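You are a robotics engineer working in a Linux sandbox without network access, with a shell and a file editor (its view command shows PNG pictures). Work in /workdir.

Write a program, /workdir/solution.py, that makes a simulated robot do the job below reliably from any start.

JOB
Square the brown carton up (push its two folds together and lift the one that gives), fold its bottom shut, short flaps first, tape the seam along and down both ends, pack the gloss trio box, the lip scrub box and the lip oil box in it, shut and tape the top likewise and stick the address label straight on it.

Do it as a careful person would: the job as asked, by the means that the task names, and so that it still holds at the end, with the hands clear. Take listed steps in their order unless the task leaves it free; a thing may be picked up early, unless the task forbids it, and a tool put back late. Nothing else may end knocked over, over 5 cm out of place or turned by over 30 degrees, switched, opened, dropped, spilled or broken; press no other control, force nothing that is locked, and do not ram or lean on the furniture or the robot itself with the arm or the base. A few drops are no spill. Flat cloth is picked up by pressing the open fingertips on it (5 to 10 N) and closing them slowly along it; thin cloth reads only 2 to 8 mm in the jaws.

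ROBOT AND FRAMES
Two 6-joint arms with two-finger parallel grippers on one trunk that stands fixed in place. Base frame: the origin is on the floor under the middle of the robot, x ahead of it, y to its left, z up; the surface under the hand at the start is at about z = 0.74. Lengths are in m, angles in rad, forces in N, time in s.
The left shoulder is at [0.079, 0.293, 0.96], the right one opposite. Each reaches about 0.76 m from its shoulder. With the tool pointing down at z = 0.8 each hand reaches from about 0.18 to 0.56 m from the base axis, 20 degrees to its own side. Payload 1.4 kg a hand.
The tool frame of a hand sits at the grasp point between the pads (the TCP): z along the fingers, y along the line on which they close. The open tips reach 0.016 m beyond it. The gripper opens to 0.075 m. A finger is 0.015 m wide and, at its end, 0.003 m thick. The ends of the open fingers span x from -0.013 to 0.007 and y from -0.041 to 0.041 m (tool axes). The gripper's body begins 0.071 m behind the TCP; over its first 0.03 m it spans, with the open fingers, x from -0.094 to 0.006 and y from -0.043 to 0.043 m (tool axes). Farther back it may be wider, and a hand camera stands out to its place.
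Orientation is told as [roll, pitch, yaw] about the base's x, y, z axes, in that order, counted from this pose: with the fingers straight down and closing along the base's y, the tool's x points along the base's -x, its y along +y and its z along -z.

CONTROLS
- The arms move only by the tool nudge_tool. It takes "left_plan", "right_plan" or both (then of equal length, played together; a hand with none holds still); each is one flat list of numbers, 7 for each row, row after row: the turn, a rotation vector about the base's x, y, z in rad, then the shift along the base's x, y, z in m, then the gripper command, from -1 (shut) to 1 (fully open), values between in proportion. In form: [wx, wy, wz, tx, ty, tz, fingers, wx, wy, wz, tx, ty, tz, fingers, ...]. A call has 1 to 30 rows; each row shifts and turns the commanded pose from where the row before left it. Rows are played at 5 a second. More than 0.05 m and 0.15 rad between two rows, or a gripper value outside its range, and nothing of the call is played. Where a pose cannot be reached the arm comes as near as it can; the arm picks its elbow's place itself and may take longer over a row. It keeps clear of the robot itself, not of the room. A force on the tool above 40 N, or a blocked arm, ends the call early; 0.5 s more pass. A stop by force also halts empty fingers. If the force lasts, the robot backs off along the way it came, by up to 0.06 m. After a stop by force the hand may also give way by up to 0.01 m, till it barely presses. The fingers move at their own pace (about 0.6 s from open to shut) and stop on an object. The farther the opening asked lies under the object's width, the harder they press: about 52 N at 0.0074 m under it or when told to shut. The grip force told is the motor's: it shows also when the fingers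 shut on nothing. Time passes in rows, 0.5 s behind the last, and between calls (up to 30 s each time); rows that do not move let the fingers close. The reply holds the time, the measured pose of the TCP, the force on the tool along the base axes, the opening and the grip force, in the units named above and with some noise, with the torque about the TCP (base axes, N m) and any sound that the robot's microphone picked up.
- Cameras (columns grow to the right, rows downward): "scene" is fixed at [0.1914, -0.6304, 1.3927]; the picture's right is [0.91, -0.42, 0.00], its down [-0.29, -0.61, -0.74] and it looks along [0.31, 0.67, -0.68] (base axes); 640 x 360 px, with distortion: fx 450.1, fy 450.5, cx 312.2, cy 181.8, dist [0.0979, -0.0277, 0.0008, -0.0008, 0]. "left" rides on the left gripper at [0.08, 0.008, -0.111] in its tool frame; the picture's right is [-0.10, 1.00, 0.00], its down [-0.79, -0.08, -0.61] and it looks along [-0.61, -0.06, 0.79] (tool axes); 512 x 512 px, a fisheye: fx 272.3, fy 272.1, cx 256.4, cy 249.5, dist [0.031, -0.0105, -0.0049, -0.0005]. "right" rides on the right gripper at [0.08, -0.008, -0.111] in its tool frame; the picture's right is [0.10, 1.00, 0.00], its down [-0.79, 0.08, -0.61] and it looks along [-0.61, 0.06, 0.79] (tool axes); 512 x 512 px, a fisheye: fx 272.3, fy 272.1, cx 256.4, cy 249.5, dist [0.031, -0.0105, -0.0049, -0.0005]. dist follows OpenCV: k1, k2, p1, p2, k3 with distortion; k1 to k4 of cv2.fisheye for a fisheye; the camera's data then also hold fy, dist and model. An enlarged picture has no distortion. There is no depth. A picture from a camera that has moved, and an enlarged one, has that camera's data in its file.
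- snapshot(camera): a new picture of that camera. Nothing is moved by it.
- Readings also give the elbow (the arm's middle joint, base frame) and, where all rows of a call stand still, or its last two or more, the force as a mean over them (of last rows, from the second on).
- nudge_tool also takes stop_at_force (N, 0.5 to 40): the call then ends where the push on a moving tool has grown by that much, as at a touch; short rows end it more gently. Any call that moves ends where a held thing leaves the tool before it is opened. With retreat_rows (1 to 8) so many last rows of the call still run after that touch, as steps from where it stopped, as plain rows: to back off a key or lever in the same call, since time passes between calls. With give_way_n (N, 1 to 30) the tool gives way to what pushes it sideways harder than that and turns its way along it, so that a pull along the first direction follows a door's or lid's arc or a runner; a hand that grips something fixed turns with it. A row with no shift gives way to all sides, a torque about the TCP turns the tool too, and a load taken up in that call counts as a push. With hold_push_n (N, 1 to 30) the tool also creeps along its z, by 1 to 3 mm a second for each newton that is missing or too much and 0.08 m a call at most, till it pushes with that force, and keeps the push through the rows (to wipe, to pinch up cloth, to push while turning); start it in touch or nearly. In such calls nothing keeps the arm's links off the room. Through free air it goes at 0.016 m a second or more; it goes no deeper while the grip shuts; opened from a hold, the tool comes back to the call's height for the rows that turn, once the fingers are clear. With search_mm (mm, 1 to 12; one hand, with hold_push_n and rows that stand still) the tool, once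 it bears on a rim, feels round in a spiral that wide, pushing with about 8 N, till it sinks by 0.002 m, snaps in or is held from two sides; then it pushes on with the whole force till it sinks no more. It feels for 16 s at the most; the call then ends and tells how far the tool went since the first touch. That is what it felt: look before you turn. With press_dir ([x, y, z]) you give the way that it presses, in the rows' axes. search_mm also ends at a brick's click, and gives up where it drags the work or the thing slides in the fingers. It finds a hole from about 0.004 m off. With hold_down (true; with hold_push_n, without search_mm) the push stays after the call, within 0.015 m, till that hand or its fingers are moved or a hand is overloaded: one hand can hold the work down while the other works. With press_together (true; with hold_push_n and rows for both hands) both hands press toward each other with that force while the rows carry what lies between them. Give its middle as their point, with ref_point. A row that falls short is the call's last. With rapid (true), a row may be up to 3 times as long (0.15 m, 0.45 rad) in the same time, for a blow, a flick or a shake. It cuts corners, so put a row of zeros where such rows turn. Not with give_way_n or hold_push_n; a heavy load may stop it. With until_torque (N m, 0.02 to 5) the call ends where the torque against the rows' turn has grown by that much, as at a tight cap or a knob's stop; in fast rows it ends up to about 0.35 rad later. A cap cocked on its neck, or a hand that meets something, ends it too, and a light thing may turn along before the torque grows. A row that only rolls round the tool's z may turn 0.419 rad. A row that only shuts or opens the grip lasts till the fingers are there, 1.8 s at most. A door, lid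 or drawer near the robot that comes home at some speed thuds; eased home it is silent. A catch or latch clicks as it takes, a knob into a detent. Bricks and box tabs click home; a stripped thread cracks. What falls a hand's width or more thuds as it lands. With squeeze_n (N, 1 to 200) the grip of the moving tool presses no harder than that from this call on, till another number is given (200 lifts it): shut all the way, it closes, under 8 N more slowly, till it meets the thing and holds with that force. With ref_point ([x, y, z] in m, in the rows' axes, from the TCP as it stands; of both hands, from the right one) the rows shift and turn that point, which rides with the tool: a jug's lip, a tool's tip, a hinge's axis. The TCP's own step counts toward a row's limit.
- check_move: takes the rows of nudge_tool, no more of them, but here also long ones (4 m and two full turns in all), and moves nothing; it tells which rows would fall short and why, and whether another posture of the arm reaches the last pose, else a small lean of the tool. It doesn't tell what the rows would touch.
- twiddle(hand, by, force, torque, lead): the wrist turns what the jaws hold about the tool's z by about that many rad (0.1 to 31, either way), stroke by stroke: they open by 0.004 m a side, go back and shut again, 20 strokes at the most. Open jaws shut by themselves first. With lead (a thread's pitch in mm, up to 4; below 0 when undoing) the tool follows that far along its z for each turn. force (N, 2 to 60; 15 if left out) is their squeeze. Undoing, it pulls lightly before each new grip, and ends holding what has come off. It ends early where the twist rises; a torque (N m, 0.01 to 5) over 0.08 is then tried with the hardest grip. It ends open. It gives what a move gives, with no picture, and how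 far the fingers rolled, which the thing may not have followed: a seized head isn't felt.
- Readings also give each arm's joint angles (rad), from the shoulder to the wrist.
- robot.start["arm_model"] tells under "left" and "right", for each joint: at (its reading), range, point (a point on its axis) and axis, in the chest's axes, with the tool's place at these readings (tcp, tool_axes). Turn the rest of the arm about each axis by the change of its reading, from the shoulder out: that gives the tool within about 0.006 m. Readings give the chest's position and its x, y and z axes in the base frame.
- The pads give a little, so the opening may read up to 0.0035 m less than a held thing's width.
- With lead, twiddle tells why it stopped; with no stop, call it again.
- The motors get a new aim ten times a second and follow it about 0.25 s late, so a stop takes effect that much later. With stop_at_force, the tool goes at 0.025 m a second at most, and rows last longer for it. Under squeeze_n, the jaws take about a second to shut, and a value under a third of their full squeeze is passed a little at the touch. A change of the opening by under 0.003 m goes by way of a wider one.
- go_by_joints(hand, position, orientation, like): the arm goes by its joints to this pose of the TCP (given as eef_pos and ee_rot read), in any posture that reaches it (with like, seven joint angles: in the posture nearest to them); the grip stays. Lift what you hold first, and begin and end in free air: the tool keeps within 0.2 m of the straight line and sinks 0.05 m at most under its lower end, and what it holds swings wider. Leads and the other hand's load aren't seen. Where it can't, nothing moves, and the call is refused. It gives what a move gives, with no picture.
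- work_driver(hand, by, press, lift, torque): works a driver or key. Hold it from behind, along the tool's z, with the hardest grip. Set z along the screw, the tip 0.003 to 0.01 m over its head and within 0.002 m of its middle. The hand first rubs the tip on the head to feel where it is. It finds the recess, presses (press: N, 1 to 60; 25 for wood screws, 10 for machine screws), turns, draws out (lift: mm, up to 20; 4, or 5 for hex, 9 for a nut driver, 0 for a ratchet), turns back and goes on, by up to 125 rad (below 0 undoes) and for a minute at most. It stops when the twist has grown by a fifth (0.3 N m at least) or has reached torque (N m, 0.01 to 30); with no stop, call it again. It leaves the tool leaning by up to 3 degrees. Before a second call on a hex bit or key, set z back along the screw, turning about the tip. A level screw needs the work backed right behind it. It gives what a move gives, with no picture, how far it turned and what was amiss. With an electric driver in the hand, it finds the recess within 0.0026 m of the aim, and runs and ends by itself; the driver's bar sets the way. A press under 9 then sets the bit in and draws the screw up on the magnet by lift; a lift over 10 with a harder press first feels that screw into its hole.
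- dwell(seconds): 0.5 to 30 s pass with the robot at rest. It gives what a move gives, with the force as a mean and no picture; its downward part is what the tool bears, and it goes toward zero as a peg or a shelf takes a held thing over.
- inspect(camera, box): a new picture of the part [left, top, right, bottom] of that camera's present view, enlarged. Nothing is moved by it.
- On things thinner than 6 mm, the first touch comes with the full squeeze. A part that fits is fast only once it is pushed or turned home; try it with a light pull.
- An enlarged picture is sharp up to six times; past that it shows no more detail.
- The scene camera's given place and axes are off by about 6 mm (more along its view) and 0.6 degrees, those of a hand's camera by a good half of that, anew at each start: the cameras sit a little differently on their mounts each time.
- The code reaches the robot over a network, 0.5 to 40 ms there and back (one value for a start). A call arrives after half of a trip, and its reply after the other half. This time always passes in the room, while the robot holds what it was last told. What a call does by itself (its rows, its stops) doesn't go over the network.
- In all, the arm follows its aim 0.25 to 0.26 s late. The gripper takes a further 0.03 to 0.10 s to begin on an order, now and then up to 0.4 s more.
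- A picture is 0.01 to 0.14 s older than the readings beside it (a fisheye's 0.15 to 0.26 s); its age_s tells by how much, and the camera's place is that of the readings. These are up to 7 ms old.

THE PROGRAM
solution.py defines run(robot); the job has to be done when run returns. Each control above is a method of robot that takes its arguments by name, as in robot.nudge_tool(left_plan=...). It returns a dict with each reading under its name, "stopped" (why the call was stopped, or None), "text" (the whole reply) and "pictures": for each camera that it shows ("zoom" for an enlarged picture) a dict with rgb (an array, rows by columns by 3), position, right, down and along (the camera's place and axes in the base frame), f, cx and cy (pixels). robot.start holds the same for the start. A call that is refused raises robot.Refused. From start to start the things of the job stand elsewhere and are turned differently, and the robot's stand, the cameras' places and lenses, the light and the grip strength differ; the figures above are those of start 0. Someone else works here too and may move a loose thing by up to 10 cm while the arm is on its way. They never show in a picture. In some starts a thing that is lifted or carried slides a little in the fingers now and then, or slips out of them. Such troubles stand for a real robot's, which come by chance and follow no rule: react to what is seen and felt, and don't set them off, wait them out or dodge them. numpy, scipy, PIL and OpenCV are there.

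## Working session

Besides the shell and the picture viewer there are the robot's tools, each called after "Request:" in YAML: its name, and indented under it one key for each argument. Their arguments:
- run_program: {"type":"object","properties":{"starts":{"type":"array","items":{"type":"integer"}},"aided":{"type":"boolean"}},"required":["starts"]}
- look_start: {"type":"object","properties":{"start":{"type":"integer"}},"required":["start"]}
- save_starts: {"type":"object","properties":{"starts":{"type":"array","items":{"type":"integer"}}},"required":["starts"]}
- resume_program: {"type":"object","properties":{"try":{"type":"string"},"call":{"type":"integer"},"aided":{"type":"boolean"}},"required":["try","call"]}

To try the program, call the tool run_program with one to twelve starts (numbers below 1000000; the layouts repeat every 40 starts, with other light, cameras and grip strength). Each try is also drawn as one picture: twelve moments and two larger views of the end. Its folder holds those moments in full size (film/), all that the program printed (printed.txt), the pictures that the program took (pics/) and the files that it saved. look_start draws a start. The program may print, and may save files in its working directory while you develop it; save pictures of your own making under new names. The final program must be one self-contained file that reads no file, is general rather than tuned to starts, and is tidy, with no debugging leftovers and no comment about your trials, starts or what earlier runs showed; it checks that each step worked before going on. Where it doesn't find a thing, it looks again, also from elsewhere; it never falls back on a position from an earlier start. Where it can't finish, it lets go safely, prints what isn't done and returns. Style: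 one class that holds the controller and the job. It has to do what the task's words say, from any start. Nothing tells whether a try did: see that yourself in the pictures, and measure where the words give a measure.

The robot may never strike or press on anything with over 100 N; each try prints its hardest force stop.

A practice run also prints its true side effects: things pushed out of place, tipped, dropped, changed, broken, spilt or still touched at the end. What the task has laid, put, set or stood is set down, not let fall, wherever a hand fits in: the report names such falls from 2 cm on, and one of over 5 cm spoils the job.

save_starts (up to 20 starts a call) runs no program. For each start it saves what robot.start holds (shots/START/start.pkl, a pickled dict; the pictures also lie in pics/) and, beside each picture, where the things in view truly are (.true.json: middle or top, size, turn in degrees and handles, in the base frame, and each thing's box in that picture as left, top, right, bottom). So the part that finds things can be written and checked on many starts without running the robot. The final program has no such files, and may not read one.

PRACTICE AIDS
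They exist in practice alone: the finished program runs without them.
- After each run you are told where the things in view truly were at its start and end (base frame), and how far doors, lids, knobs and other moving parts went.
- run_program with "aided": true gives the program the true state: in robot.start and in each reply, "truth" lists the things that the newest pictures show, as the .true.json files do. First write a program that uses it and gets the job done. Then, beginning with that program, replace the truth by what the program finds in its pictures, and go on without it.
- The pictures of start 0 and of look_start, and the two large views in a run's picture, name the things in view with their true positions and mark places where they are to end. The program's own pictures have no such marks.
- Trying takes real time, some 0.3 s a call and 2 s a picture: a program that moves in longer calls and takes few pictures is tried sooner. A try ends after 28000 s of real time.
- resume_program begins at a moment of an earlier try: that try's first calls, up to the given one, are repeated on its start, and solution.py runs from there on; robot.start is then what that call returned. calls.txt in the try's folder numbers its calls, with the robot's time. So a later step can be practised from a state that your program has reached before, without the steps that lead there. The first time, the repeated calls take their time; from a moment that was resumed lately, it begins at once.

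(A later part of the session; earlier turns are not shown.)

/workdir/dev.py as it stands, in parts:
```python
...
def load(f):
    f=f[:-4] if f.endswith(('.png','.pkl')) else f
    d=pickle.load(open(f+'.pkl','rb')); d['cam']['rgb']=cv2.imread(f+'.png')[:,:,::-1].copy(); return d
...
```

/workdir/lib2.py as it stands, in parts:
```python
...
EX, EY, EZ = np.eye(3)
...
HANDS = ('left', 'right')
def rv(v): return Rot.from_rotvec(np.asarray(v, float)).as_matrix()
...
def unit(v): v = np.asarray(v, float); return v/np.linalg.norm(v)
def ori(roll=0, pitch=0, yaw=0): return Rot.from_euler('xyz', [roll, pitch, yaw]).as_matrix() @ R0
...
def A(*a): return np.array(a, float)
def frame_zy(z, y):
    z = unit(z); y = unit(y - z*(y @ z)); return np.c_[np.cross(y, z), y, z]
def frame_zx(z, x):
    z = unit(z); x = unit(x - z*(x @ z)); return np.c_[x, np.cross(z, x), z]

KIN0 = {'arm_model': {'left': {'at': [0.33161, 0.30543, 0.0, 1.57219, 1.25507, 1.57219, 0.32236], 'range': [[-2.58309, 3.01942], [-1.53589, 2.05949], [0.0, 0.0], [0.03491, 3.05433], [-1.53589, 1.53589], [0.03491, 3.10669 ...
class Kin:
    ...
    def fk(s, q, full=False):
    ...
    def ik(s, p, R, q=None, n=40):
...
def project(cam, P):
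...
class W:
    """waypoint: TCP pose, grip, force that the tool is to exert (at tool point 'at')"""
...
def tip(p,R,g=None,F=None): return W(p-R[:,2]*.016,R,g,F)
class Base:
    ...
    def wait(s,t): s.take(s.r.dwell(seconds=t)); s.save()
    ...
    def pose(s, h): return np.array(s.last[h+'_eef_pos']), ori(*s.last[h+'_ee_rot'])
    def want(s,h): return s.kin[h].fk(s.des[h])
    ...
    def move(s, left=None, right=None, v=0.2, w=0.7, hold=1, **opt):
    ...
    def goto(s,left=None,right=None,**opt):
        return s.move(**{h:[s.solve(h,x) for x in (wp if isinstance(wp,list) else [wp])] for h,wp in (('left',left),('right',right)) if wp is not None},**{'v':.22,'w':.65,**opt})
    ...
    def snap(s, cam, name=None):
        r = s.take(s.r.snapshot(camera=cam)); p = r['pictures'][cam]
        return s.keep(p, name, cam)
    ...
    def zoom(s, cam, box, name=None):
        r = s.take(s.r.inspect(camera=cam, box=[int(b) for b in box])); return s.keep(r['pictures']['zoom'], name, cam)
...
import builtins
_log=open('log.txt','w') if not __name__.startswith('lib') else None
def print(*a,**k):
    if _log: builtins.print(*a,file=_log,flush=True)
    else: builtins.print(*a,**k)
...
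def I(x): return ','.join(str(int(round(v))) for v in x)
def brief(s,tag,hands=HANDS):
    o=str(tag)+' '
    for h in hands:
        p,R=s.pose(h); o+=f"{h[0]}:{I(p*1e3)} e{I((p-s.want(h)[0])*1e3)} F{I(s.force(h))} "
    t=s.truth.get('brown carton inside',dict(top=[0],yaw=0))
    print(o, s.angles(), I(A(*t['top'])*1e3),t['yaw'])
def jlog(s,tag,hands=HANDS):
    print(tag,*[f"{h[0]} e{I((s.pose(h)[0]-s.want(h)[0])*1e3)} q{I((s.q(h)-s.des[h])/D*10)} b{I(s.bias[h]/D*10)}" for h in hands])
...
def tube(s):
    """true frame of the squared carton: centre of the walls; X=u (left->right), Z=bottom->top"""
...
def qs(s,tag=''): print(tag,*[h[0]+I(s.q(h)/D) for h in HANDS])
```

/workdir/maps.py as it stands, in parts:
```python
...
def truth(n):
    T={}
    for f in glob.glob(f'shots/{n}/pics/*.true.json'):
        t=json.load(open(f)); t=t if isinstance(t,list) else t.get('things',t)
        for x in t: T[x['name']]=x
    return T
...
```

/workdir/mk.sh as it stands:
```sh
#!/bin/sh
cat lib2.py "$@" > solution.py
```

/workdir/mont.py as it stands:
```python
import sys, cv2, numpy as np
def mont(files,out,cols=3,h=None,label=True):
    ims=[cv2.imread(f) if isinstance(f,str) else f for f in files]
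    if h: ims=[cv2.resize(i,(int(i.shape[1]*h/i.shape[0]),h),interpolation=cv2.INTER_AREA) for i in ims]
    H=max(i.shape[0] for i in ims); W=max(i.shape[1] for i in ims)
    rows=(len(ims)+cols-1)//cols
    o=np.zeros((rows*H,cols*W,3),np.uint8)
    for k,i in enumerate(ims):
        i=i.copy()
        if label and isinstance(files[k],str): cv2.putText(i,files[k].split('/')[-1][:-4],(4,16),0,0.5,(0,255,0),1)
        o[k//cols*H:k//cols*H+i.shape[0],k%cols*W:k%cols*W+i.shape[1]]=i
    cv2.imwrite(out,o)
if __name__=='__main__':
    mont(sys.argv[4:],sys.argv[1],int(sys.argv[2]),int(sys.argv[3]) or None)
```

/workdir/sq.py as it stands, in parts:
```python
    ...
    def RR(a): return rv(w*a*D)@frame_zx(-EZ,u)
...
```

```bash
cd /workdir; ls runs/028_start26 runs/028_start26/film; cat shots/26/pics/*scene*.true.json | head -c 5000; ls shots/26/pics
```

```text
runs/028_start26:
calls.txt
film
film.png
log.txt
printed.txt
solution.py
states.pkl

runs/028_start26/film:
00_51s.png
01_51s.png
02_60s.png
03_60s.png
04_65s.png
05_65s.png
06_71s.png
07_71s.png
08_85s.png
09_85s.png
10_89s.png
11_89s.png
{"time_s": 0.0, "things": [{"name": "brown carton", "centre": [0.428, -0.116, 0.742], "size": [0.22, 0.101, 0.004], "yaw": -101.0, "tilt": 0, "foot_top_z": [0.74, 0.743]}, {"name": "gloss trio box", "centre": [0.338, 0.254, 0.753], "size": [0.105, 0.05, 0.026], "yaw": 96.0, "tilt": 0, "foot_top_z": [0.74, 0.766], "box": [176, 132, 207, 160]}, {"name": "brown carton inside", "top": [0.384, -0.107, 0.823], "size": [0.208, 0.148], "yaw": -101.0}, {"name": "lip scrub box", "centre": [0.483, 0.357, 0.76], "size": [0.052, 0.052, 0.04], "yaw": -58.0, "tilt": 0, "foot_top_z": [0.74, 0.78], "box": [207, 104, 226, 122]}, {"name": "lip oil box", "centre": [0.317, 0.119, 0.756], "size":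 [0.095, 0.032, 0.032], "yaw": 109.0, "tilt": 0, "foot_top_z": [0.74, 0.772], "box": [186, 158, 219, 185]}, {"name": "address label", "centre": [0.579, 0.162, 0.815], "size": [0.076, 0.114, 0.0], "yaw": -103.0, "tilt": 0, "foot_top_z": [0.814, 0.816], "box": [258, 109, 294, 130]}, {"name": "brown carton left bottom flap", "centre": [0.348, -0.07, 0.748], "handles": [[0.311, -0.089, 0.749]], "moves": "turns", "axis": [-0.19, -0.98, 0.03], "pivot": [0.388, -0.077, 0.748], "now": 0.0, "shut_open": [90.0, 0.0], "box": [220, 186, 266, 230]}, {"name": "brown carton front bottom flap", "centre": [0.338, -0.099, 0.742], "handles": [[0.313, -0.058, 0.742]], "moves": "turns", "axis": [0.19, 0.98, 0.0], "pivot": [0.378, -0.106, 0.742], "now": 0.0, "shut_open": [90.0, 0.0], "box": [219, 195, 265, 250]}, {"name": "brown carton left wall", "centre": [0.434, -0.086, 0.748], "moves": "turns", "axis": [-0.98, 0.19, 0.0], "pivot": [0.419, -0.165, 0.749], "now": 2.0, "shut_open": [90.0, 0.0], "box": [249, 177, 300, 221]}, {"name": "brown carton back bottom flap", "centre": [0.308, -0.256, 0.751], "handles": [[0.27, -0.285, 0.751]], "moves": "turns", "axis": [-0.19, -0.98, 0.0], "pivot": [0.348, -0.263, 0.751], "now": 0.0, "shut_open": [90.0, 0.0], "box": [235, 223, 296, 298]}, {"name": "brown carton back wall", "centre": [0.398, -0.273, 0.751], "moves": "turns", "axis": [-0.98, 0.19, 0.0], "pivot": [0.378, -0.381, 0.749], "now": 178.0, "shut_open": [90.0, 0.0], "box": [265, 211, 338, 288]}, {"name": "brown carton right bottom flap", "centre": [0.307, -0.286, 0.745], "handles": [[0.28, -0.255, 0.744]], "moves": "turns", "axis": [0.19, 0.98, -0.03], "pivot": [0.347, -0.294, 0.745], "now": -0.0, "shut_open": [90.0, 0.0], "box": [264, 287, 296, 299]}, {"name": "brown carton left top flap", "centre":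 [0.52, -0.103, 0.748], "handles": [[0.551, -0.109, 0.748]], "moves": "turns", "axis": [0.19, 0.98, -0.03], "pivot": [0.48, -0.095, 0.748], "now": 0.0, "shut_open": [90.0, 0.0], "box": [280, 171, 328, 211]}, {"name": "brown carton front top flap", "centre": [0.518, -0.133, 0.742], "handles": [[0.55, -0.139, 0.742]], "moves": "turns", "axis": [-0.19, -0.98, 0.0], "pivot": [0.478, -0.125, 0.742], "now": 0.0, "shut_open": [90.0, 0.0], "box": [303, 171, 327, 211]}, {"name": "brown carton right wall", "centre": [0.392, -0.303, 0.745], "moves": "turns", "axis": [-0.98, 0.19, 0.0], "pivot": [0.408, -0.224, 0.743], "now": 2.0, "shut_open": [90.0, 0.0], "box": [298, 274, 336, 288]}, {"name": "label feeder", "centre": [0.604, 0.156, 0.777], "size": [0.12, 0.118, 0.075], "yaw": -103.0, "tilt": 0, "foot_top_z": [0.74, 0.815], "box": [262, 105, 305, 151]}]}000_left.json
000_left.png
000_left.true.json
000_right.json
000_right.png
000_right.true.json
000_scene.json
000_scene.png
000_scene.true.json
```

```bash
cd /workdir; ls v | head -80; ls runs; cat dev.py
```

```text
a.png
m.png
maps.png
p.png
scenes0.png
scenes12.png
scenes24.png
scenes36.png
003_start0
004_start28
005_start0
005_start10
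006_start0
007_start0
008_start0
009_start0
010_start26
011_start26
012_start26
013_start0
014_start0
015_start0
016_start0
017_start0
018_start0
019_start26
020_start26
021_start26
022_start26
023_start26
024_start26
025_start26
026_start26
027_start26
028_start26
from lib import *
import glob, os
from mont import mont
def load(f):
    f=f[:-4] if f.endswith(('.png','.pkl')) else f
    d=pickle.load(open(f+'.pkl','rb')); d['cam']['rgb']=cv2.imread(f+'.png')[:,:,::-1].copy(); return d
def draw(im,cam,segs,col=(0,255,0),k=1):
    for a,b in segs:
        P=np.linspace(a,b,12)
        if np.any((P-cam['position'])@cam['along']<0.005): continue
        p=(project(cam,P)+.5)*k-.5
        cv2.polylines(im,[np.round(p*16).astype(np.int32)],False,col,1,cv2.LINE_AA,4)
    return im
def flat_segs():
    S=[]; zt=.0115
    def z(u): return .006+(u+.11)/.16*.006 if u<.05 else .012
    def P(u,w): return A(u,w,z(u))
    for s in (1,-1):
        S+=[(P(-.107,s*.1265),P(.047,s*.1265)),(P(.053,s*.13),P(.267,s*.13)),
            (P(-.107,s*.05),P(-.107,s*.1265)),(P(.267,s*.05),P(.267,s*.13)),(P(.05,s*.05),P(.05,s*.128)),(P(-.107,s*.0465),P(.047,s*.0465)),(P(.053,s*.05),P(.267,s*.05))]
    S+=[(P(-.11,-.0465),P(-.11,.0465)),(P(.27,-.05),P(.27,.05))]
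    return S
def carton_true(truth):
    t=truth['brown carton inside']; y=t['yaw']*D
    R=np.c_[A(np.cos(y),np.sin(y),0),A(-np.sin(y),np.cos(y),0),EZ]
    p=np.array(t['top'])+R[:,1]*.045; p[2]=.74
    return p,R
def shot(n):
    s=pickle.load(open(f'shots/{n}/start.pkl','rb')); T={}
    for c in ['scene','right','left']:
        for t in json.load(open(f'shots/{n}/pics/000_{c}.true.json'))['things']: T[t['name']]=t
    return s,T
def box_segs(c,size,yaw):
    R=rv(EZ*yaw); S=[]; h=np.array(size)/2
    for ax in range(3):
        o=[i for i in range(3) if i!=ax]
        for a in (1,-1):
            for b in (1,-1):
                v=np.zeros(3); v[o[0]]=a*h[o[0]]; v[o[1]]=b*h[o[1]]; e=np.zeros(3); e[ax]=h[ax]
                S.append((c+R@(v-e),c+R@(v+e)))
    return S
```

```bash
cd /workdir; ls runs/003_start0 runs/003_start0/pics runs/004_start28/pics runs/005_start0 | head -120; python3 - <<'E'
import json,glob
for n in (0,26,5,13):
    T={}
    for c in ['scene','right','left']:
        for t in json.load(open(f'shots/{n}/pics/000_{c}.true.json'))['things']: T[t['name']]=t
    for k,t in T.items():
        if 'tape' in k: print(n,t)
E
```

```text
runs/003_start0:
calls.txt
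carton.png
feeder.png
film.png
gun.png
gun2.png
leaf.png
leaf1.png
leaf2.png
leaf3.png
printed.txt
solution.py

runs/005_start0:
01_left.pkl
01_left.png
02_left.pkl
02_left.png
03_left.pkl
03_left.png
04_left.pkl
04_left.png
05_left.pkl
05_left.png
06_left.pkl
06_left.png
07_left.pkl
07_left.png
08_left.pkl
08_left.png
09_left.pkl
09_left.png
10_left.pkl
10_left.png
11_left.pkl
11_left.png
12_left.pkl
12_left.png
13_right.pkl
13_right.png
14_right.pkl
14_right.png
15_right.pkl
15_right.png
16_right.pkl
16_right.png
17_right.pkl
17_right.png
18_right.pkl
18_right.png
19_right.pkl
19_right.png
20_right.pkl
20_right.png
21_right.pkl
21_right.png
22_right.pkl
22_right.png
23_right.pkl
23_right.png
24_right.pkl
24_right.png
calls.txt
film.png
printed.txt
solution.py
start.pkl
5 {'name': 'red tape gun', 'centre': [0.43, -0.481, 0.769], 'size': [0.307, 0.125, 0.058], 'yaw': 5.0, 'tilt': 0, 'foot_top_z': [0.74, 0.798], 'handles': [[0.338, -0.507, 0.769]], 'box': [-51, 210, 34, 336]}ls: cannot access 'runs/003_start0/pics': No such file or directory
ls: cannot access 'runs/004_start28/pics': No such file or directory
```

View /workdir/runs/003_start0/gun.png

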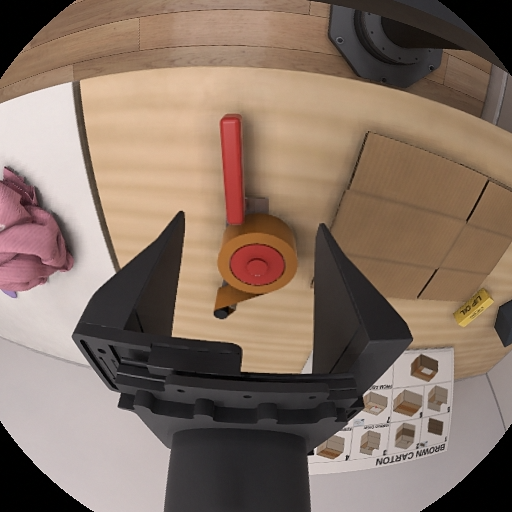

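View /workdir/runs/003_start0/gun2.png

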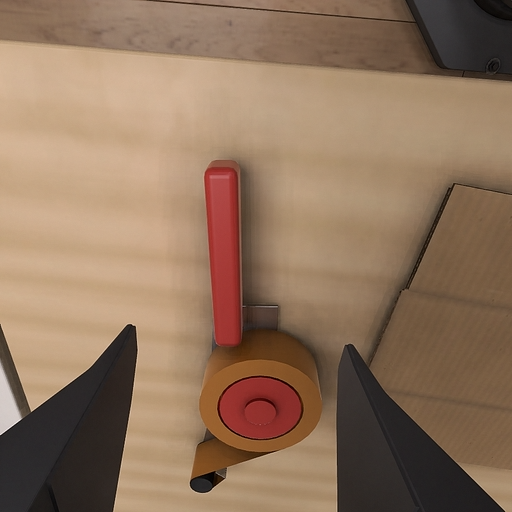

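View /workdir/runs/003_start0/leaf.png

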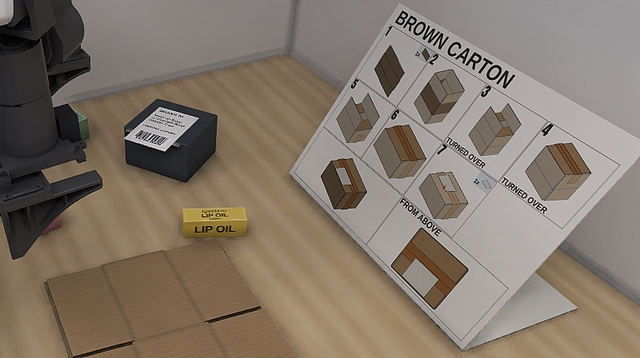

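```bash
cd /workdir; cat > g1.py <<'E'
def look_pose(s,h,target,dirn,dist,up):
    """tool pose that puts the hand camera at target - dirn*dist, looking at the target"""
    k=1 if h=='left' else -1
    pc=A(.08,.008*k,-.111); al=unit(A(-.61,-.06*k,.79))
    # aim a little above the picture's middle so that the fingers do not hide the target
    al=unit(A(-.12,0,1))
    Rt=frame_zx(al,EX); Rw=frame_zx(dirn,up); R=Rw@Rt.T
    return W(target-unit(dirn)*dist-R@pc,R,1)
def run(robot):
    s=Base(robot)
    s.goto(right=W(A(.36,-.40,.98),ori(0,0,0))); s.snap('right')
    t=s.truth['red tape gun']; print(t)
    c=A(*t['centre']); y=t['yaw']*D; f=A(np.cos(y),np.sin(y),0); l=np.cross(EZ,f)
    nose=c+f*.125-l*.02
    for i,(tg,d,dist) in enumerate([(c+f*.02,-EZ,.3),(nose,-EZ,.2),(nose,-EZ+l*.9,.22),(nose,-EZ-l*.9,.22),(nose,-EZ*.8-l*.9-f*.3,.22),(nose,-EZ-f*.45,.21),(c-f*.05,-EZ*.7-l+f*.3,.25),(c-f*.05,-EZ*.7+l+f*.3,.25)]):
        best=None
        for a in range(0,360,15):
            up=A(np.cos(a*D),np.sin(a*D),0)
            wp=look_pose(s,'right',tg,d,dist,up); q,e=s.kin['right'].ik(wp.p,wp.R)
            m=np.minimum(q-s.kin['right'].lim[:,0],s.kin['right'].lim[:,1]-q).min()
            low=min((wp.p+wp.R@A(*x))[2] for x in ((0,.04,.016),(0,-.04,.016),(.1,0,-.11),(-.094,.04,-.06),(-.094,-.04,-.06)))
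            if e<1e-3 and low>.815 and (best is None or m>best[0]): best=(m,q,wp)
        if best is None: print('no',i); continue
        s.move(right=W(q=best[1],g=1),w=.6); s.wait(.5)
        p=s.snap('right',f'v{i}'); x=project(p,tg); hw=80 if i else 150
        s.zoom('right',np.clip([x[0]-hw,x[1]-hw,x[0]+hw,x[1]+hw],0,511),f'z{i}')
        s.move(right=W(s.want('right')[0]+EZ*.05))
E
./mk.sh g1.py
```

```text
(no output)
```

Request:
run_program:
  starts: [0]
  aided: true

```text
start 0: the program ran to its end; ended at 36 s after 22 calls; force stops 0; side effects: none; picture: runs/029_start0/film.png
truly, at the start (base frame, m): brown carton middle [0.449, -0.05, 0.742], turned -96.0 degrees; gloss trio box middle [0.356, 0.224, 0.753], turned 102.0 degrees; brown carton inside top [0.404, -0.046, 0.823], turned -96.0 degrees; lip scrub box middle [0.492, 0.42, 0.76], turned 102.0 degrees; lip oil box middle [0.598, 0.069, 0.756], turned -23.0 degrees; address label middle [0.602, 0.258, 0.815], turned -55.0 degrees; brown carton left bottom flap middle [0.365, -0.012, 0.748], turned to 0.0 degrees (shut 90.0, open 0.0); brown carton front bottom flap middle [0.358, -0.042, 0.742], turned to 0.0 degrees (shut 90.0, open 0.0); brown carton back bottom flap middle [0.342, -0.201, 0.751], turned to 0.0 degrees (shut 90.0, open 0.0); brown carton left wall middle [0.452, -0.02, 0.748], turned to 2.0 degrees (shut 90.0, open 0.0); brown carton right bottom flap middle [0.343, -0.231, 0.745], turned to -0.0 degrees (shut 90.0, open 0.0); brown carton back wall middle [0.433, -0.21, 0.751], turned to 178.0 degrees (shut 90.0, open 0.0); brown carton right wall middle [0.43, -0.24, 0.745], turned to 2.0 degrees (shut 90.0, open 0.0); brown carton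 left top flap middle [0.539, -0.029, 0.748], turned to 0.0 degrees (shut 90.0, open 0.0); label feeder middle [0.623, 0.273, 0.777], turned -55.0 degrees; brown carton front top flap middle [0.54, -0.059, 0.742], turned to 0.0 degrees (shut 90.0, open 0.0)
truly, at the end (base frame, m): brown carton middle [0.449, -0.05, 0.742], turned -96.0 degrees; gloss trio box middle [0.356, 0.224, 0.753], turned 102.0 degrees; brown carton inside top [0.404, -0.046, 0.823], turned -96.0 degrees; lip scrub box middle [0.492, 0.42, 0.76], turned 102.0 degrees; lip oil box middle [0.598, 0.069, 0.756], turned -23.0 degrees; address label middle [0.602, 0.258, 0.815], turned -55.0 degrees; red tape gun middle [0.439, -0.434, 0.769], turned 4.0 degrees; brown carton right bottom flap middle [0.343, -0.231, 0.745], turned to -0.0 degrees (shut 90.0, open 0.0); brown carton right wall middle [0.43, -0.24, 0.745], turned to 2.0 degrees (shut 90.0, open 0.0); brown carton back bottom flap middle [0.342, -0.201, 0.751], turned to 0.0 degrees (shut 90.0, open 0.0); brown carton back wall middle [0.433, -0.21, 0.751], turned to 178.0 degrees (shut 90.0, open 0.0); brown carton right top flap middle [0.517, -0.248, 0.745], turned to -0.0 degrees (shut 90.0, open 0.0); brown carton left bottom flap middle [0.365, -0.012, 0.748], turned to 0.0 degrees (shut 90.0, open 0.0); brown carton back top flap middle [0.524, -0.218, 0.751], turned to 0.0 degrees (shut 90.0, open 0.0); brown carton left wall middle [0.452, -0.02, 0.748], turned to 2.0 degrees (shut 90.0, open 0.0); brown carton front bottom flap middle [0.358, -0.042, 0.742], turned to 0.0 degrees (shut 90.0, open 0.0)
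truly, parts that move: brown carton left bottom flap turns from 90 (shut) to 0 (open) degrees: 0 at the start, 0 to 0 on the way, 0 at the end; brown carton front bottom flap turns from 90 (shut) to 0 (open) degrees: 0 at the start, 0 to 0 on the way, 0 at the end; brown carton back bottom flap turns from 90 (shut) to 0 (open) degrees: 0 at the start, 0 to 0 on the way, 0 at the end; brown carton left wall turns from 90 (shut) to 0 (open) degrees: 2 at the start, 2 to 2 on the way, 2 at the end; brown carton right bottom flap turns from 90 (shut) to 0 (open) degrees: -0 at the start, -0 to -0 on the way, -0 at the end; brown carton back wall turns from 90 (shut) to 0 (open) degrees: 178 at the start, 178 to 178 on the way, 178 at the end; brown carton right wall turns from 90 (shut) to 0 (open) degrees: 2 at the start, 2 to 2 on the way, 2 at the end; brown carton left top flap turns from 90 (shut) to 0 (open) degrees: 0 at the start, 0 to 0 on the way, 0 at the end
```

```bash
cd /workdir; R=$(ls -d runs/* | tail -1); cat $R/log.txt; python3 mont.py v/m.png 4 450 $R/*_z*.png; ls $R
```

```text
{'name': 'red tape gun', 'centre': [0.439, -0.434, 0.769], 'size': [0.307, 0.125, 0.058], 'yaw': 4.0, 'tilt': 0, 'foot_top_z': [0.74, 0.798], 'handles': [[0.347, -0.458, 0.769]]}
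no 2
no 4
no 5
no 7
01_right.pkl
01_right.png
02_v0.pkl
02_v0.png
03_z0.pkl
03_z0.png
04_v1.pkl
04_v1.png
05_z1.pkl
05_z1.png
06_v3.pkl
06_v3.png
07_z3.pkl
07_z3.png
08_v6.pkl
08_v6.png
09_z6.pkl
09_z6.png
calls.txt
film
film.png
log.txt
pics
printed.txt
solution.py
states.pkl
```

View /workdir/v/m.png

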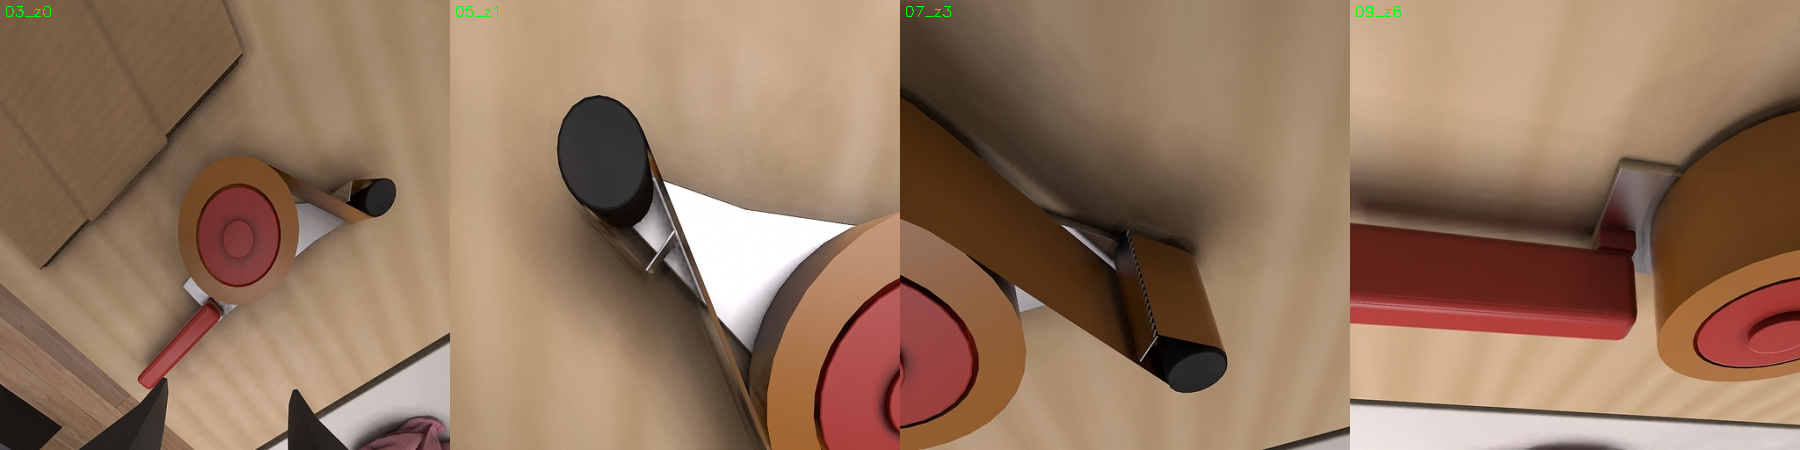

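```bash
cd /workdir; cat > dv.py <<'E'
import sys,os,glob,pickle,json
import numpy as np, cv2
src=open('/workdir/lib2.py').read().replace("_log=open('log.txt','w') if not __name__.startswith('lib') else None","_log=None")
exec(src)
from mont import mont
def load(f):
    f=f[:-4] if f.endswith(('.png','.pkl')) else f
    d=pickle.load(open(f+'.pkl','rb')); d['cam']['rgb']=cv2.imread(f+'.png')[:,:,::-1].copy(); return d
def draw(im,cam,segs,col=(0,255,0),k=1):
    for a,b in segs:
        P=np.linspace(a,b,12)
        if np.any((P-cam['position'])@cam['along']<0.005): continue
        p=(project(cam,P)+.5)*k-.5
        cv2.polylines(im,[np.round(p*16).astype(np.int32)],False,col,1,cv2.LINE_AA,4)
    return im
def shot(n):
    s=pickle.load(open(f'/workdir/shots/{n}/start.pkl','rb')); T={}
    for c in ['scene','right','left']:
        for t in json.load(open(f'/workdir/shots/{n}/pics/000_{c}.true.json'))['things']: T[t['name']]=t
    return s,T
def rect(cam,o,ex,ey,xr,yr,res=.0005,grid=.02):
    xs=np.arange(xr[0],xr[1],res); ys=np.arange(yr[1],yr[0],-res)
    P=o+xs[None,:,None]*ex+ys[:,None,None]*ey
    px=project(cam,P).astype(np.float32)
    im=cv2.remap(cam['rgb'][:,:,::-1],px[...,0],px[...,1],cv2.INTER_LINEAR)
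    if grid:
        for x in np.arange(np.ceil(xr[0]/grid),xr[1]/grid)*grid:
            i=int((x-xr[0])/res); im[::4,min(i,im.shape[1]-1)]=(255,255,0); cv2.putText(im,str(int(round(x*1e3))),(i+1,10),0,.33,(0,255,0))
        for y in np.arange(np.ceil(yr[0]/grid),yr[1]/grid)*grid:
            i=int((yr[1]-y)/res); im[min(i,im.shape[0]-1),::4]=(255,255,0); cv2.putText(im,str(int(round(y*1e3))),(1,i-1),0,.33,(0,255,0))
    return im
E
python3 - <<'E'
from dv import *
R='runs/029_start0/'
c=A(.439,-.434,0); y=4*D; f=A(np.cos(y),np.sin(y),0); l=np.cross(EZ,f)
ims=[]
for n,z in (('03_z0',.795),('01_right',.795),('03_z0',.743)):
    ims.append(rect(load(R+n)['cam'],c+EZ*z,f,l,(-.18,.18),(-.08,.08),.0004))
a=np.vstack(ims)
b=np.vstack([rect(load(R+n)['cam'],c+EZ*z,f,l,(.06,.17),(-.07,.01),.0002,.01) for n,z in (('05_z1',.795),('07_z3',.795),('05_z1',.743))])
cv2.imwrite('v/m.png',np.hstack([a[:1200],b[:1200]]))
E
```

```text
(no output)
```

View /workdir/v/m.png

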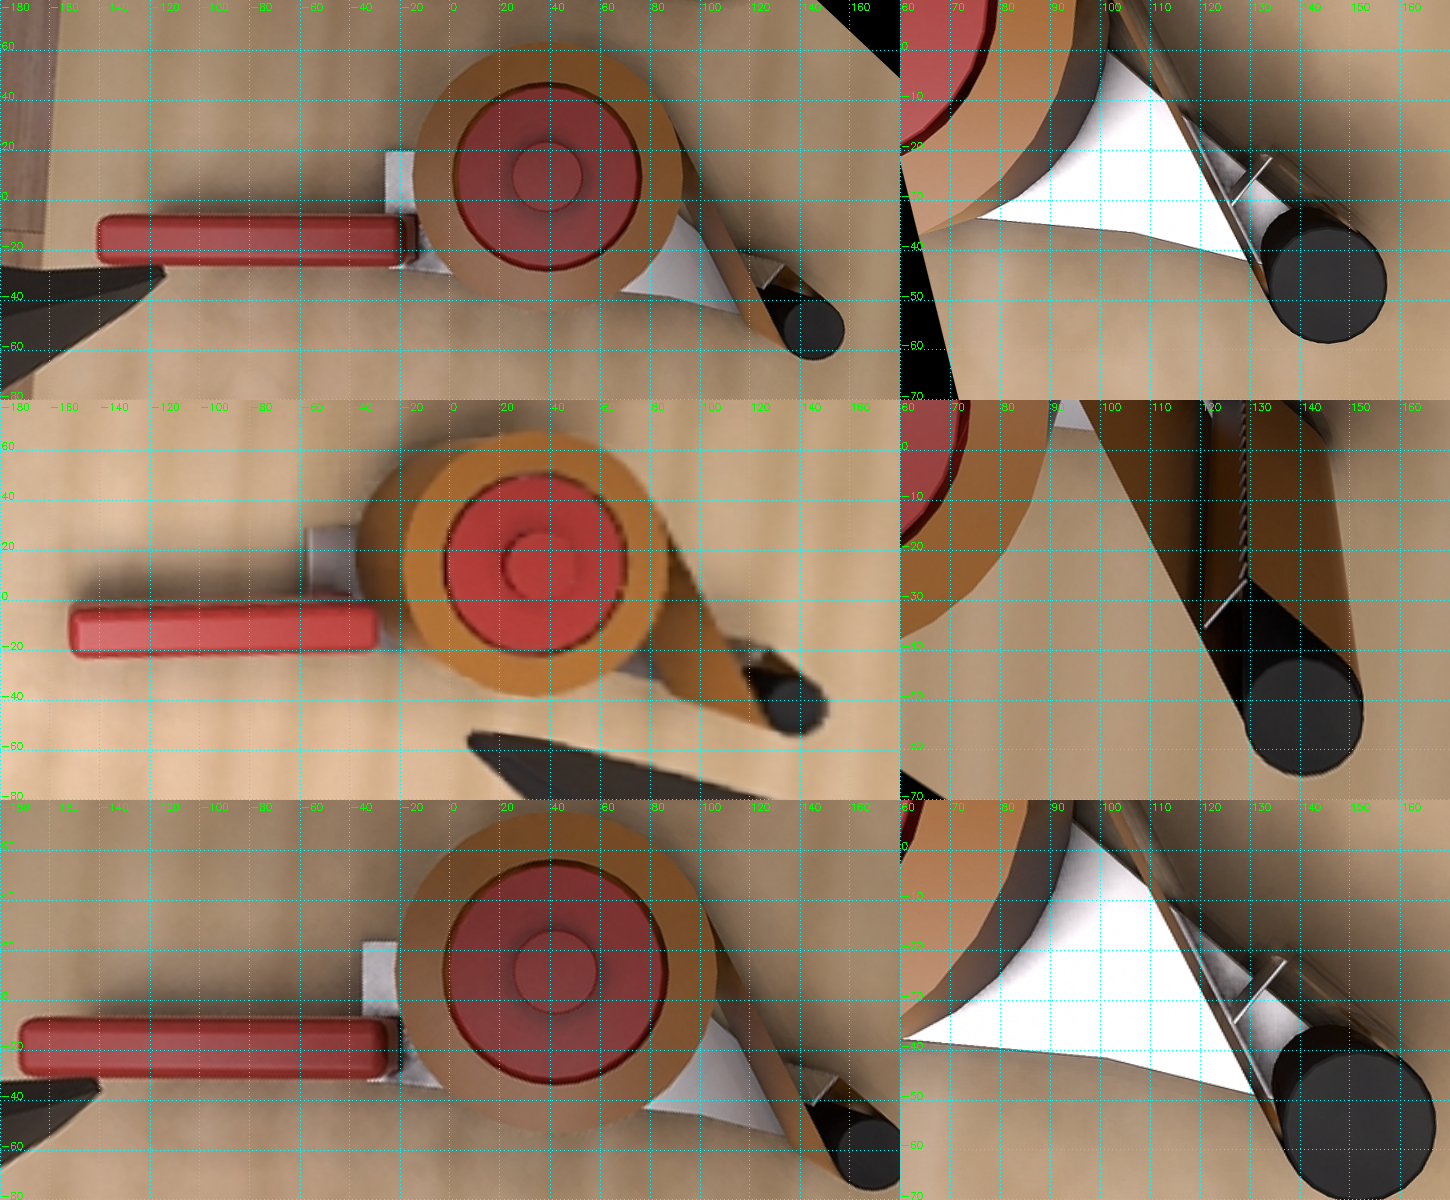

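```bash
cd /workdir
cat maps.py
```

```text
import numpy as np,cv2,json,glob,pickle
from lib2 import *
def truth(n):
    T={}
    for f in glob.glob(f'shots/{n}/pics/*.true.json'):
        t=json.load(open(f)); t=t if isinstance(t,list) else t.get('things',t)
        for x in t: T[x['name']]=x
    return T
if __name__=='__main__':
    S=190; ims=[]
    for n in range(40):
        T=truth(n); im=np.full((165,250,3),255,np.uint8)
        f=lambda p:(int(115-p[1]*S),int(165-p[0]*S))
        for g in (.2,.4,.6): cv2.line(im,f((g,1)),f((g,-1)),(225,)*3)
        for g in (-.3,0,.3): cv2.line(im,f((0,g)),f((1,g)),(225,)*3)
        def rect(c,yaw,a,b,col):
            u=A(np.cos(yaw*D),np.sin(yaw*D)); w=A(-u[1],u[0])
            cv2.polylines(im,[np.array([f(np.array(c[:2])+i*u*a/2+j*w*b/2) for i,j in((1,1),(1,-1),(-1,-1),(-1,1))])],True,col)
        c,C=carton_true(T); rect(c+C[:,0]*.08,T['brown carton inside']['yaw'],.38,.26,(30,80,140))
        for k,col in (('gloss trio box',(200,0,255)),('lip scrub box',(0,160,0)),('lip oil box',(0,190,220)),('label feeder',(0,0,0)),('red tape gun',(0,0,255)),('carton leaflet',(255,0,0))):
            if k in T: rect(T[k]['centre'],T[k]['yaw'],*T[k]['size'][:2],col)
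        cv2.putText(im,str(n),(2,14),0,.5,(0,0,0)); cv2.rectangle(im,(0,0),(249,164),(0,0,0)); ims.append(im)
    cv2.imwrite('v/maps.png',np.vstack([np.hstack(ims[i:i+7]+[ims[0]*0]*(7-len(ims[i:i+7]))) for i in range(0,40,7)]))
```

View /workdir/v/maps.png

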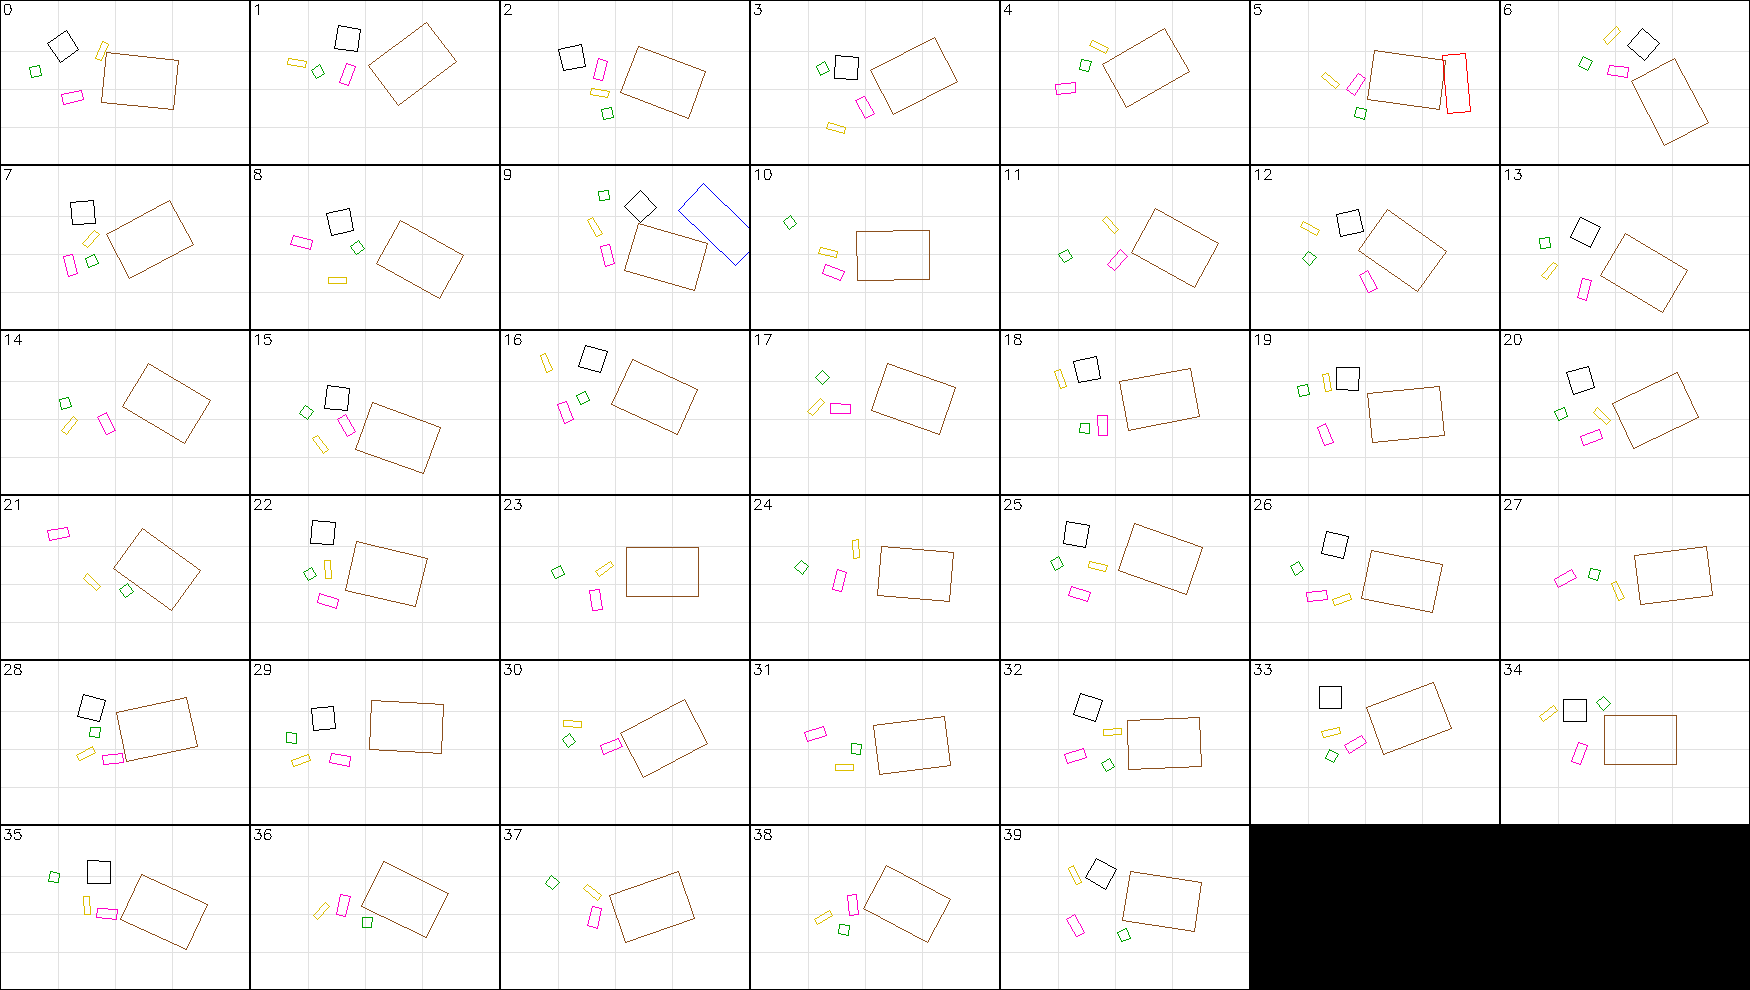

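```bash
cd /workdir; cat > ik1.py <<'E'
from dv import *
K={h:Kin(KIN0,h) for h in HANDS}
ROL=A(.141,-.050,0)
def grasp(t,xg=-.05): return A(xg,-.017,0),frame_zy(A(np.sin(t*D),0,-np.cos(t*D)),EY)
def gun(c,X,a,b,th):
    gx=-X*np.cos(th*D)-EZ*np.sin(th*D); gy=-X*np.sin(th*D)+EZ*np.cos(th*D); G=np.c_[gx,gy,np.cross(gx,gy)]
    return c+X*a+EZ*b-G@ROL,G
PATH=[(-.125,-.045,75),(-.12,.008,75),(0,.012,70),(.113,.012,35),(.125,-.045,35),(.125,-.045,65)]
def ev(c,psi,t,v=False):
    X=-A(np.cos(psi*D),np.sin(psi*D),0); gp,gR=grasp(t); q=None; m=9; k=K['right']; near=9
    for a,b,th in PATH:
        o,G=gun(c,X,a,b,th); q,e=k.ik(o+G@gp,G@gR,q,25)
        if e>1e-3: q,e=k.ik(o+G@gp,G@gR,None,40)
        if e>1e-3: return -1,0
        m=min(m,np.minimum(q-k.lim[:,0],k.lim[:,1]-q).min()); near=min(near,(o+G@A(-.153,-.017,0))[0])
        if v: print(I(q/D),I((o+G@gp)*1e3),I(k.fk(q,True)[3][3]*1e3))
    return m/D,near
if __name__=='__main__':
  for t in (0,20,40):
    for psi in (15,0,-20,-40,-60,-90):
        row=f't{t} psi{psi}: '
        for x in (.36,.42,.48):
            for y in (0,-.08,-.16):
                row+='%3d/%-3d'%(ev(A(x,y,.923),psi,t)[0],ev(A(x,y,.846),psi,t)[0])+' '
            row+='| '
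        print(row)
E
python3 ik1.py
```

```text
t0 psi15:  -1/-1   -1/-1   -1/-1  |  -1/-1   -1/-1   -1/-1  |  -1/-1   -1/-1   -1/-1  | 
t0 psi0:  -1/-1   -1/-1   -1/-1  |  -1/-1   -1/-1   -1/-1  |  -1/-1   -1/-1   -1/-1  | 
t0 psi-20:  -1/-1   -1/-1   -1/-1  |  -1/-1   -1/-1   -1/-1  |  -1/-1   -1/-1   -1/-1  | 
t0 psi-40:  -1/-1   -1/-1   -1/-1  |  -1/-1   -1/-1   -1/-1  |  -1/-1   -1/-1   -1/-1  | 
t0 psi-60:  -1/-1   -1/-1   -1/-1  |  -1/-1   -1/-1   -1/-1  |  -1/-1   -1/-1   -1/-1  | 
t0 psi-90:  -1/-1   -1/-1   -1/-1  |  -1/-1   -1/-1   -1/-1  |  -1/-1   -1/-1   -1/-1  | 
t20 psi15:   0/-1   -1/7    -1/-1  |  -1/-1   -1/-1   -1/-1  |  -1/-1   -1/-1   -1/-1  | 
t20 psi0:  -1/-1   -1/-1   -1/-1  |  -1/-1   -1/-1   -1/5   |  -1/-1   -1/-1   -1/-1  | 
t20 psi-20:  -1/-1   -1/-1   -1/-1  |  -1/-1   -1/-1   -1/-1  |  -1/-1   -1/-1   -1/-1  | 
t20 psi-40:  -1/-1   -1/-1   -1/-1  |  -1/-1   -1/-1   -1/-1  |  -1/-1   -1/-1   -1/-1  | 
t20 psi-60:  -1/-1   -1/-1   -1/-1  |  -1/-1   -1/-1   -1/-1  |  -1/-1   -1/-1   -1/-1  | 
t20 psi-90:  -1/-1   -1/-1   -1/-1  |  -1/-1   -1/-1   -1/-1  |  -1/-1   -1/-1   -1/-1  | 
t40 psi15:   1/-1   -1/2    -1/-1  |  -1/-1   -1/2    -1/-1  |  -1/-1   -1/-1   -1/-1  | 
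t40 psi0:  -1/-1   -1/-1   -1/-1  |  -1/-1   -1/-1   -1/0   |  -1/-1   -1/-1   -1/-1  | 
t40 psi-20:  -1/-1   -1/-1   -1/-1  |  -1/-1   -1/-1   -1/-1  |  -1/-1   -1/-1   -1/-1  | 
t40 psi-40:  -1/-1   -1/-1   -1/-1  |  -1/-1   -1/-1   -1/-1  |  -1/-1   -1/-1   -1/-1  | 
t40 psi-60:  -1/-1   -1/-1   -1/-1  |  -1/-1   -1/-1   -1/-1  |  -1/-1   -1/-1   -1/-1  | 
t40 psi-90:  -1/-1   -1/-1   -1/-1  |  -1/-1   -1/-1   -1/-1  |  -1/-1   -1/-1   -1/-1  | 
```

```bash
cd /workdir; cat > ik1.py <<'E'
from dv import *
K={h:Kin(KIN0,h) for h in HANDS}
ROL=A(.141,-.050,0)
def grasp(t,fl=1,xg=-.05): return A(xg,-.017,0),frame_zy(A(np.sin(t*D),0,-np.cos(t*D)),EY*fl)
def gun(c,X,a,b,th):
    gx=-X*np.cos(th*D)-EZ*np.sin(th*D); gy=-X*np.sin(th*D)+EZ*np.cos(th*D); G=np.c_[gx,gy,np.cross(gx,gy)]
    return c+X*a+EZ*b-G@ROL,G
PATH=[(-.125,-.04,70),(0,.012,60),(.125,-.04,40),(.125,-.04,62)]
def ev(c,psi,t,fl,h='right',v=False):
    X=-A(np.cos(psi*D),np.sin(psi*D),0); gp,gR=grasp(t,fl); q=None; m=9; k=K[h]
    for a,b,th in PATH:
        o,G=gun(c,X,a,b,th); q,e=k.ik(o+G@gp,G@gR,q,25)
        if e>1e-3 and not v: return -1
        m=min(m,np.minimum(q-k.lim[:,0],k.lim[:,1]-q).min())
        if v: print(I(q/D),I((o+G@gp)*1e3),I(k.fk(q,True)[3][3]*1e3),round(e,3))
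    return m/D
if __name__=='__main__':
  for h,fl,t in (('right',1,45),('right',1,55),('right',1,90),('right',-1,0),('right',-1,20),('left',-1,0),('left',-1,20),('left',1,45)):
    for psi in (60,30,0,-30,-60,-90,-120,-150):
        row=f'{h} fl{fl} t{t} psi{psi}: '; ok=False
        for x in (.36,.42,.48):
            for y in (0,-.08,-.16):
                a=ev(A(x,y,.923),psi,t,fl,h); b=ev(A(x,y,.846),psi,t,fl,h) if a>0 else -1
                row+='%3d'%min(a,b)+' '; ok|=min(a,b)>3
            row+='| '
        if ok: print(row)
E
time python3 ik1.py
```

```text
right fl1 t45 psi30:   5  -1  -1 |  -1  -1  -1 |  -1  -1  -1 | 
right fl1 t45 psi0:  -1  -1  -1 |  -1  -1   3 |  -1   2   4 | 
right fl1 t55 psi30:   4  -1  -1 |  -1  -1  -1 |  -1  -1  -1 | 
right fl1 t55 psi0:  -1  -1  -1 |  -1  -1  -1 |  -1   0   3 | 
right fl-1 t0 psi-30:  11   3  -1 |  11   3  -1 |  12   4  -1 | 
right fl-1 t0 psi-60:  19  11   9 |  27  21  12 |  30  23  14 | 
right fl-1 t0 psi-90:  10  10   2 |  -1  18  11 |  -1  24  23 | 
right fl-1 t0 psi-120:  -1  -1   0 |  -1  -1   5 |  -1  -1  -1 | 
right fl-1 t20 psi0:   3  -1  -1 |   3  -1  -1 |   7  -1   5 | 
right fl-1 t20 psi-30:  35  24  11 |  41  23   7 |  43  25   9 | 
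right fl-1 t20 psi-60:  18  18  18 |  23  25  27 |  29  31  35 | 
right fl-1 t20 psi-90:  -1  -1  11 |  -1  -1  13 |  -1  -1  17 | 
left fl-1 t0 psi-90:  -1  -1   3 |   1   3   7 |   6   8  -1 | 
left fl-1 t0 psi-120:  11  11  13 |  17  18  20 |  25  25  28 | 
left fl-1 t0 psi-150:  19  28  33 |  27  29  35 |  29  33  -1 | 
left fl-1 t20 psi-90:   3   4  -1 |  14  15  -1 |  27  28  -1 | 
left fl-1 t20 psi-120:  35  42  44 |  36  47  50 |  37  47  52 | 
left fl-1 t20 psi-150:  18  25  33 |  -1  -1  -1 |  -1  -1  -1 | 
real	0m9.470s
user	0m9.528s
sys	0m0.136s
```

```bash
cd /workdir; cat > lf.py <<'E'
def long_flaps(s,c,u,zh,r=.06):
    f=np.cross(EZ,u); c=A(c[0],c[1],zh); F={h:7. for h in HANDS}
    def geo(h,a):
        n=f*(-1 if h=='left' else 1); return n,EZ*np.cos(a*D)+n*np.sin(a*D),n*np.cos(a*D)-EZ*np.sin(a*D)
    RL=frame_zy(-EZ*np.cos(35*D)+u*np.sin(35*D),f); RR=frame_zx(unit(-EZ-u*.6+f*.45),-u)
    def W2(a,b,out=0,k=1):
        o={}
        for h,an in zip(HANDS,(a,b)):
            n,e,m=geo(h,an); p=c-n*.08+e*r-m*(.006+out); Fo=k*min(an/45,1)*F[h]*m
            if h=='left': o[h]=tip(p-u*.04+n*.02,RL,.07,Fo+u*abs(Fo@n)*.4)
            else: o[h]=tip(p+u*.045,RR,-1,Fo-u*abs(Fo@n)*.4)
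        return o
    w=W2(0,0,.015); up={h:W(w[h].p+EZ*.04,w[h].R,w[h].g) for h in HANDS}
    s.goto(**up); qs(s); s.move(**w,v=.08); brief(s,'near')
    for a,b in ((0,0),(15,20),(30,45),(40,70),(45,90),(60,90),(75,90),(90,90)):
        s.move(**W2(a,b),v=.04); brief(s,f"{a},{b} {F['left']:.1f} {F['right']:.1f}")
        for h,an in zip(HANDS,(a,b)): F[h]=float(np.clip(F[h]+200*(s.want(h)[0]-s.pose(h)[0])@geo(h,an)[2],2,12))
    s.move(left=tip(c-u*.04+EZ*.006,RL,.07,-18*EZ),v=.04); brief(s,'hold'); tube(s)
    s.move(right=[W(),W(s.want('right')[0]+EZ*.05+u*.05)],v=.08); brief(s,'right off')
    return tube(s)
ROL=A(.141,-.050,0)
def grasp(t,fl=1,xg=-.045): return A(xg,-.017,-.005),frame_zy(A(np.sin(t*D),0,-np.cos(t*D)),EY*fl)
def gun_true(s):
    t=s.truth['red tape gun']; return A(*t['centre']),rv(EZ*t['yaw']*D)
def pick_gun(s,t=10):
    o,G=gun_true(s); gp,gR=grasp(t,-1); p,R=o+G@gp,G@gR
    s.goto(right=W(p+EZ*.09,R,.6)); qs(s); s.snap('right')
    s.move(right=W(p),v=.07); brief(s,'at gun',['right'])
    s.move(right=W(g=-1),hold=6); print('width',s.last['right_grip_width'],s.last['right_grasp_force']); brief(s,'shut',['right'])
    s.move(right=W(p+EZ*.1),v=.05); s.wait(1);  brief(s,'lifted',['right']); jlog(s,'',['right']); s.snap('right'); print(s.truth['red tape gun'],s.last['right_moment'])
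E
cat > e11.py <<'E'
def run(robot):
    s=Base(robot)
    c,R=tube(s)
    u=R[:,0]*np.sign(-R[1,0])
    s.move(left=W(s.want('left')[0]-u*.04+EZ*.04),right=W(s.want('right')[0]+u*.04+EZ*.04))
    long_flaps(s,c,u,.92)
    s.snap('left'); s.snap('scene')
    s.goto(right=W(A(.36,-.45,.98),ori(0,0,0),1)); s.snap('right')
    pick_gun(s)
E
./mk.sh lf.py e11.py; tail -3 runs/028_start26/calls.txt
```

```text
32 74.5 s nudge_tool
33 85.0 s dwell
34 88.8 s nudge_tool
```

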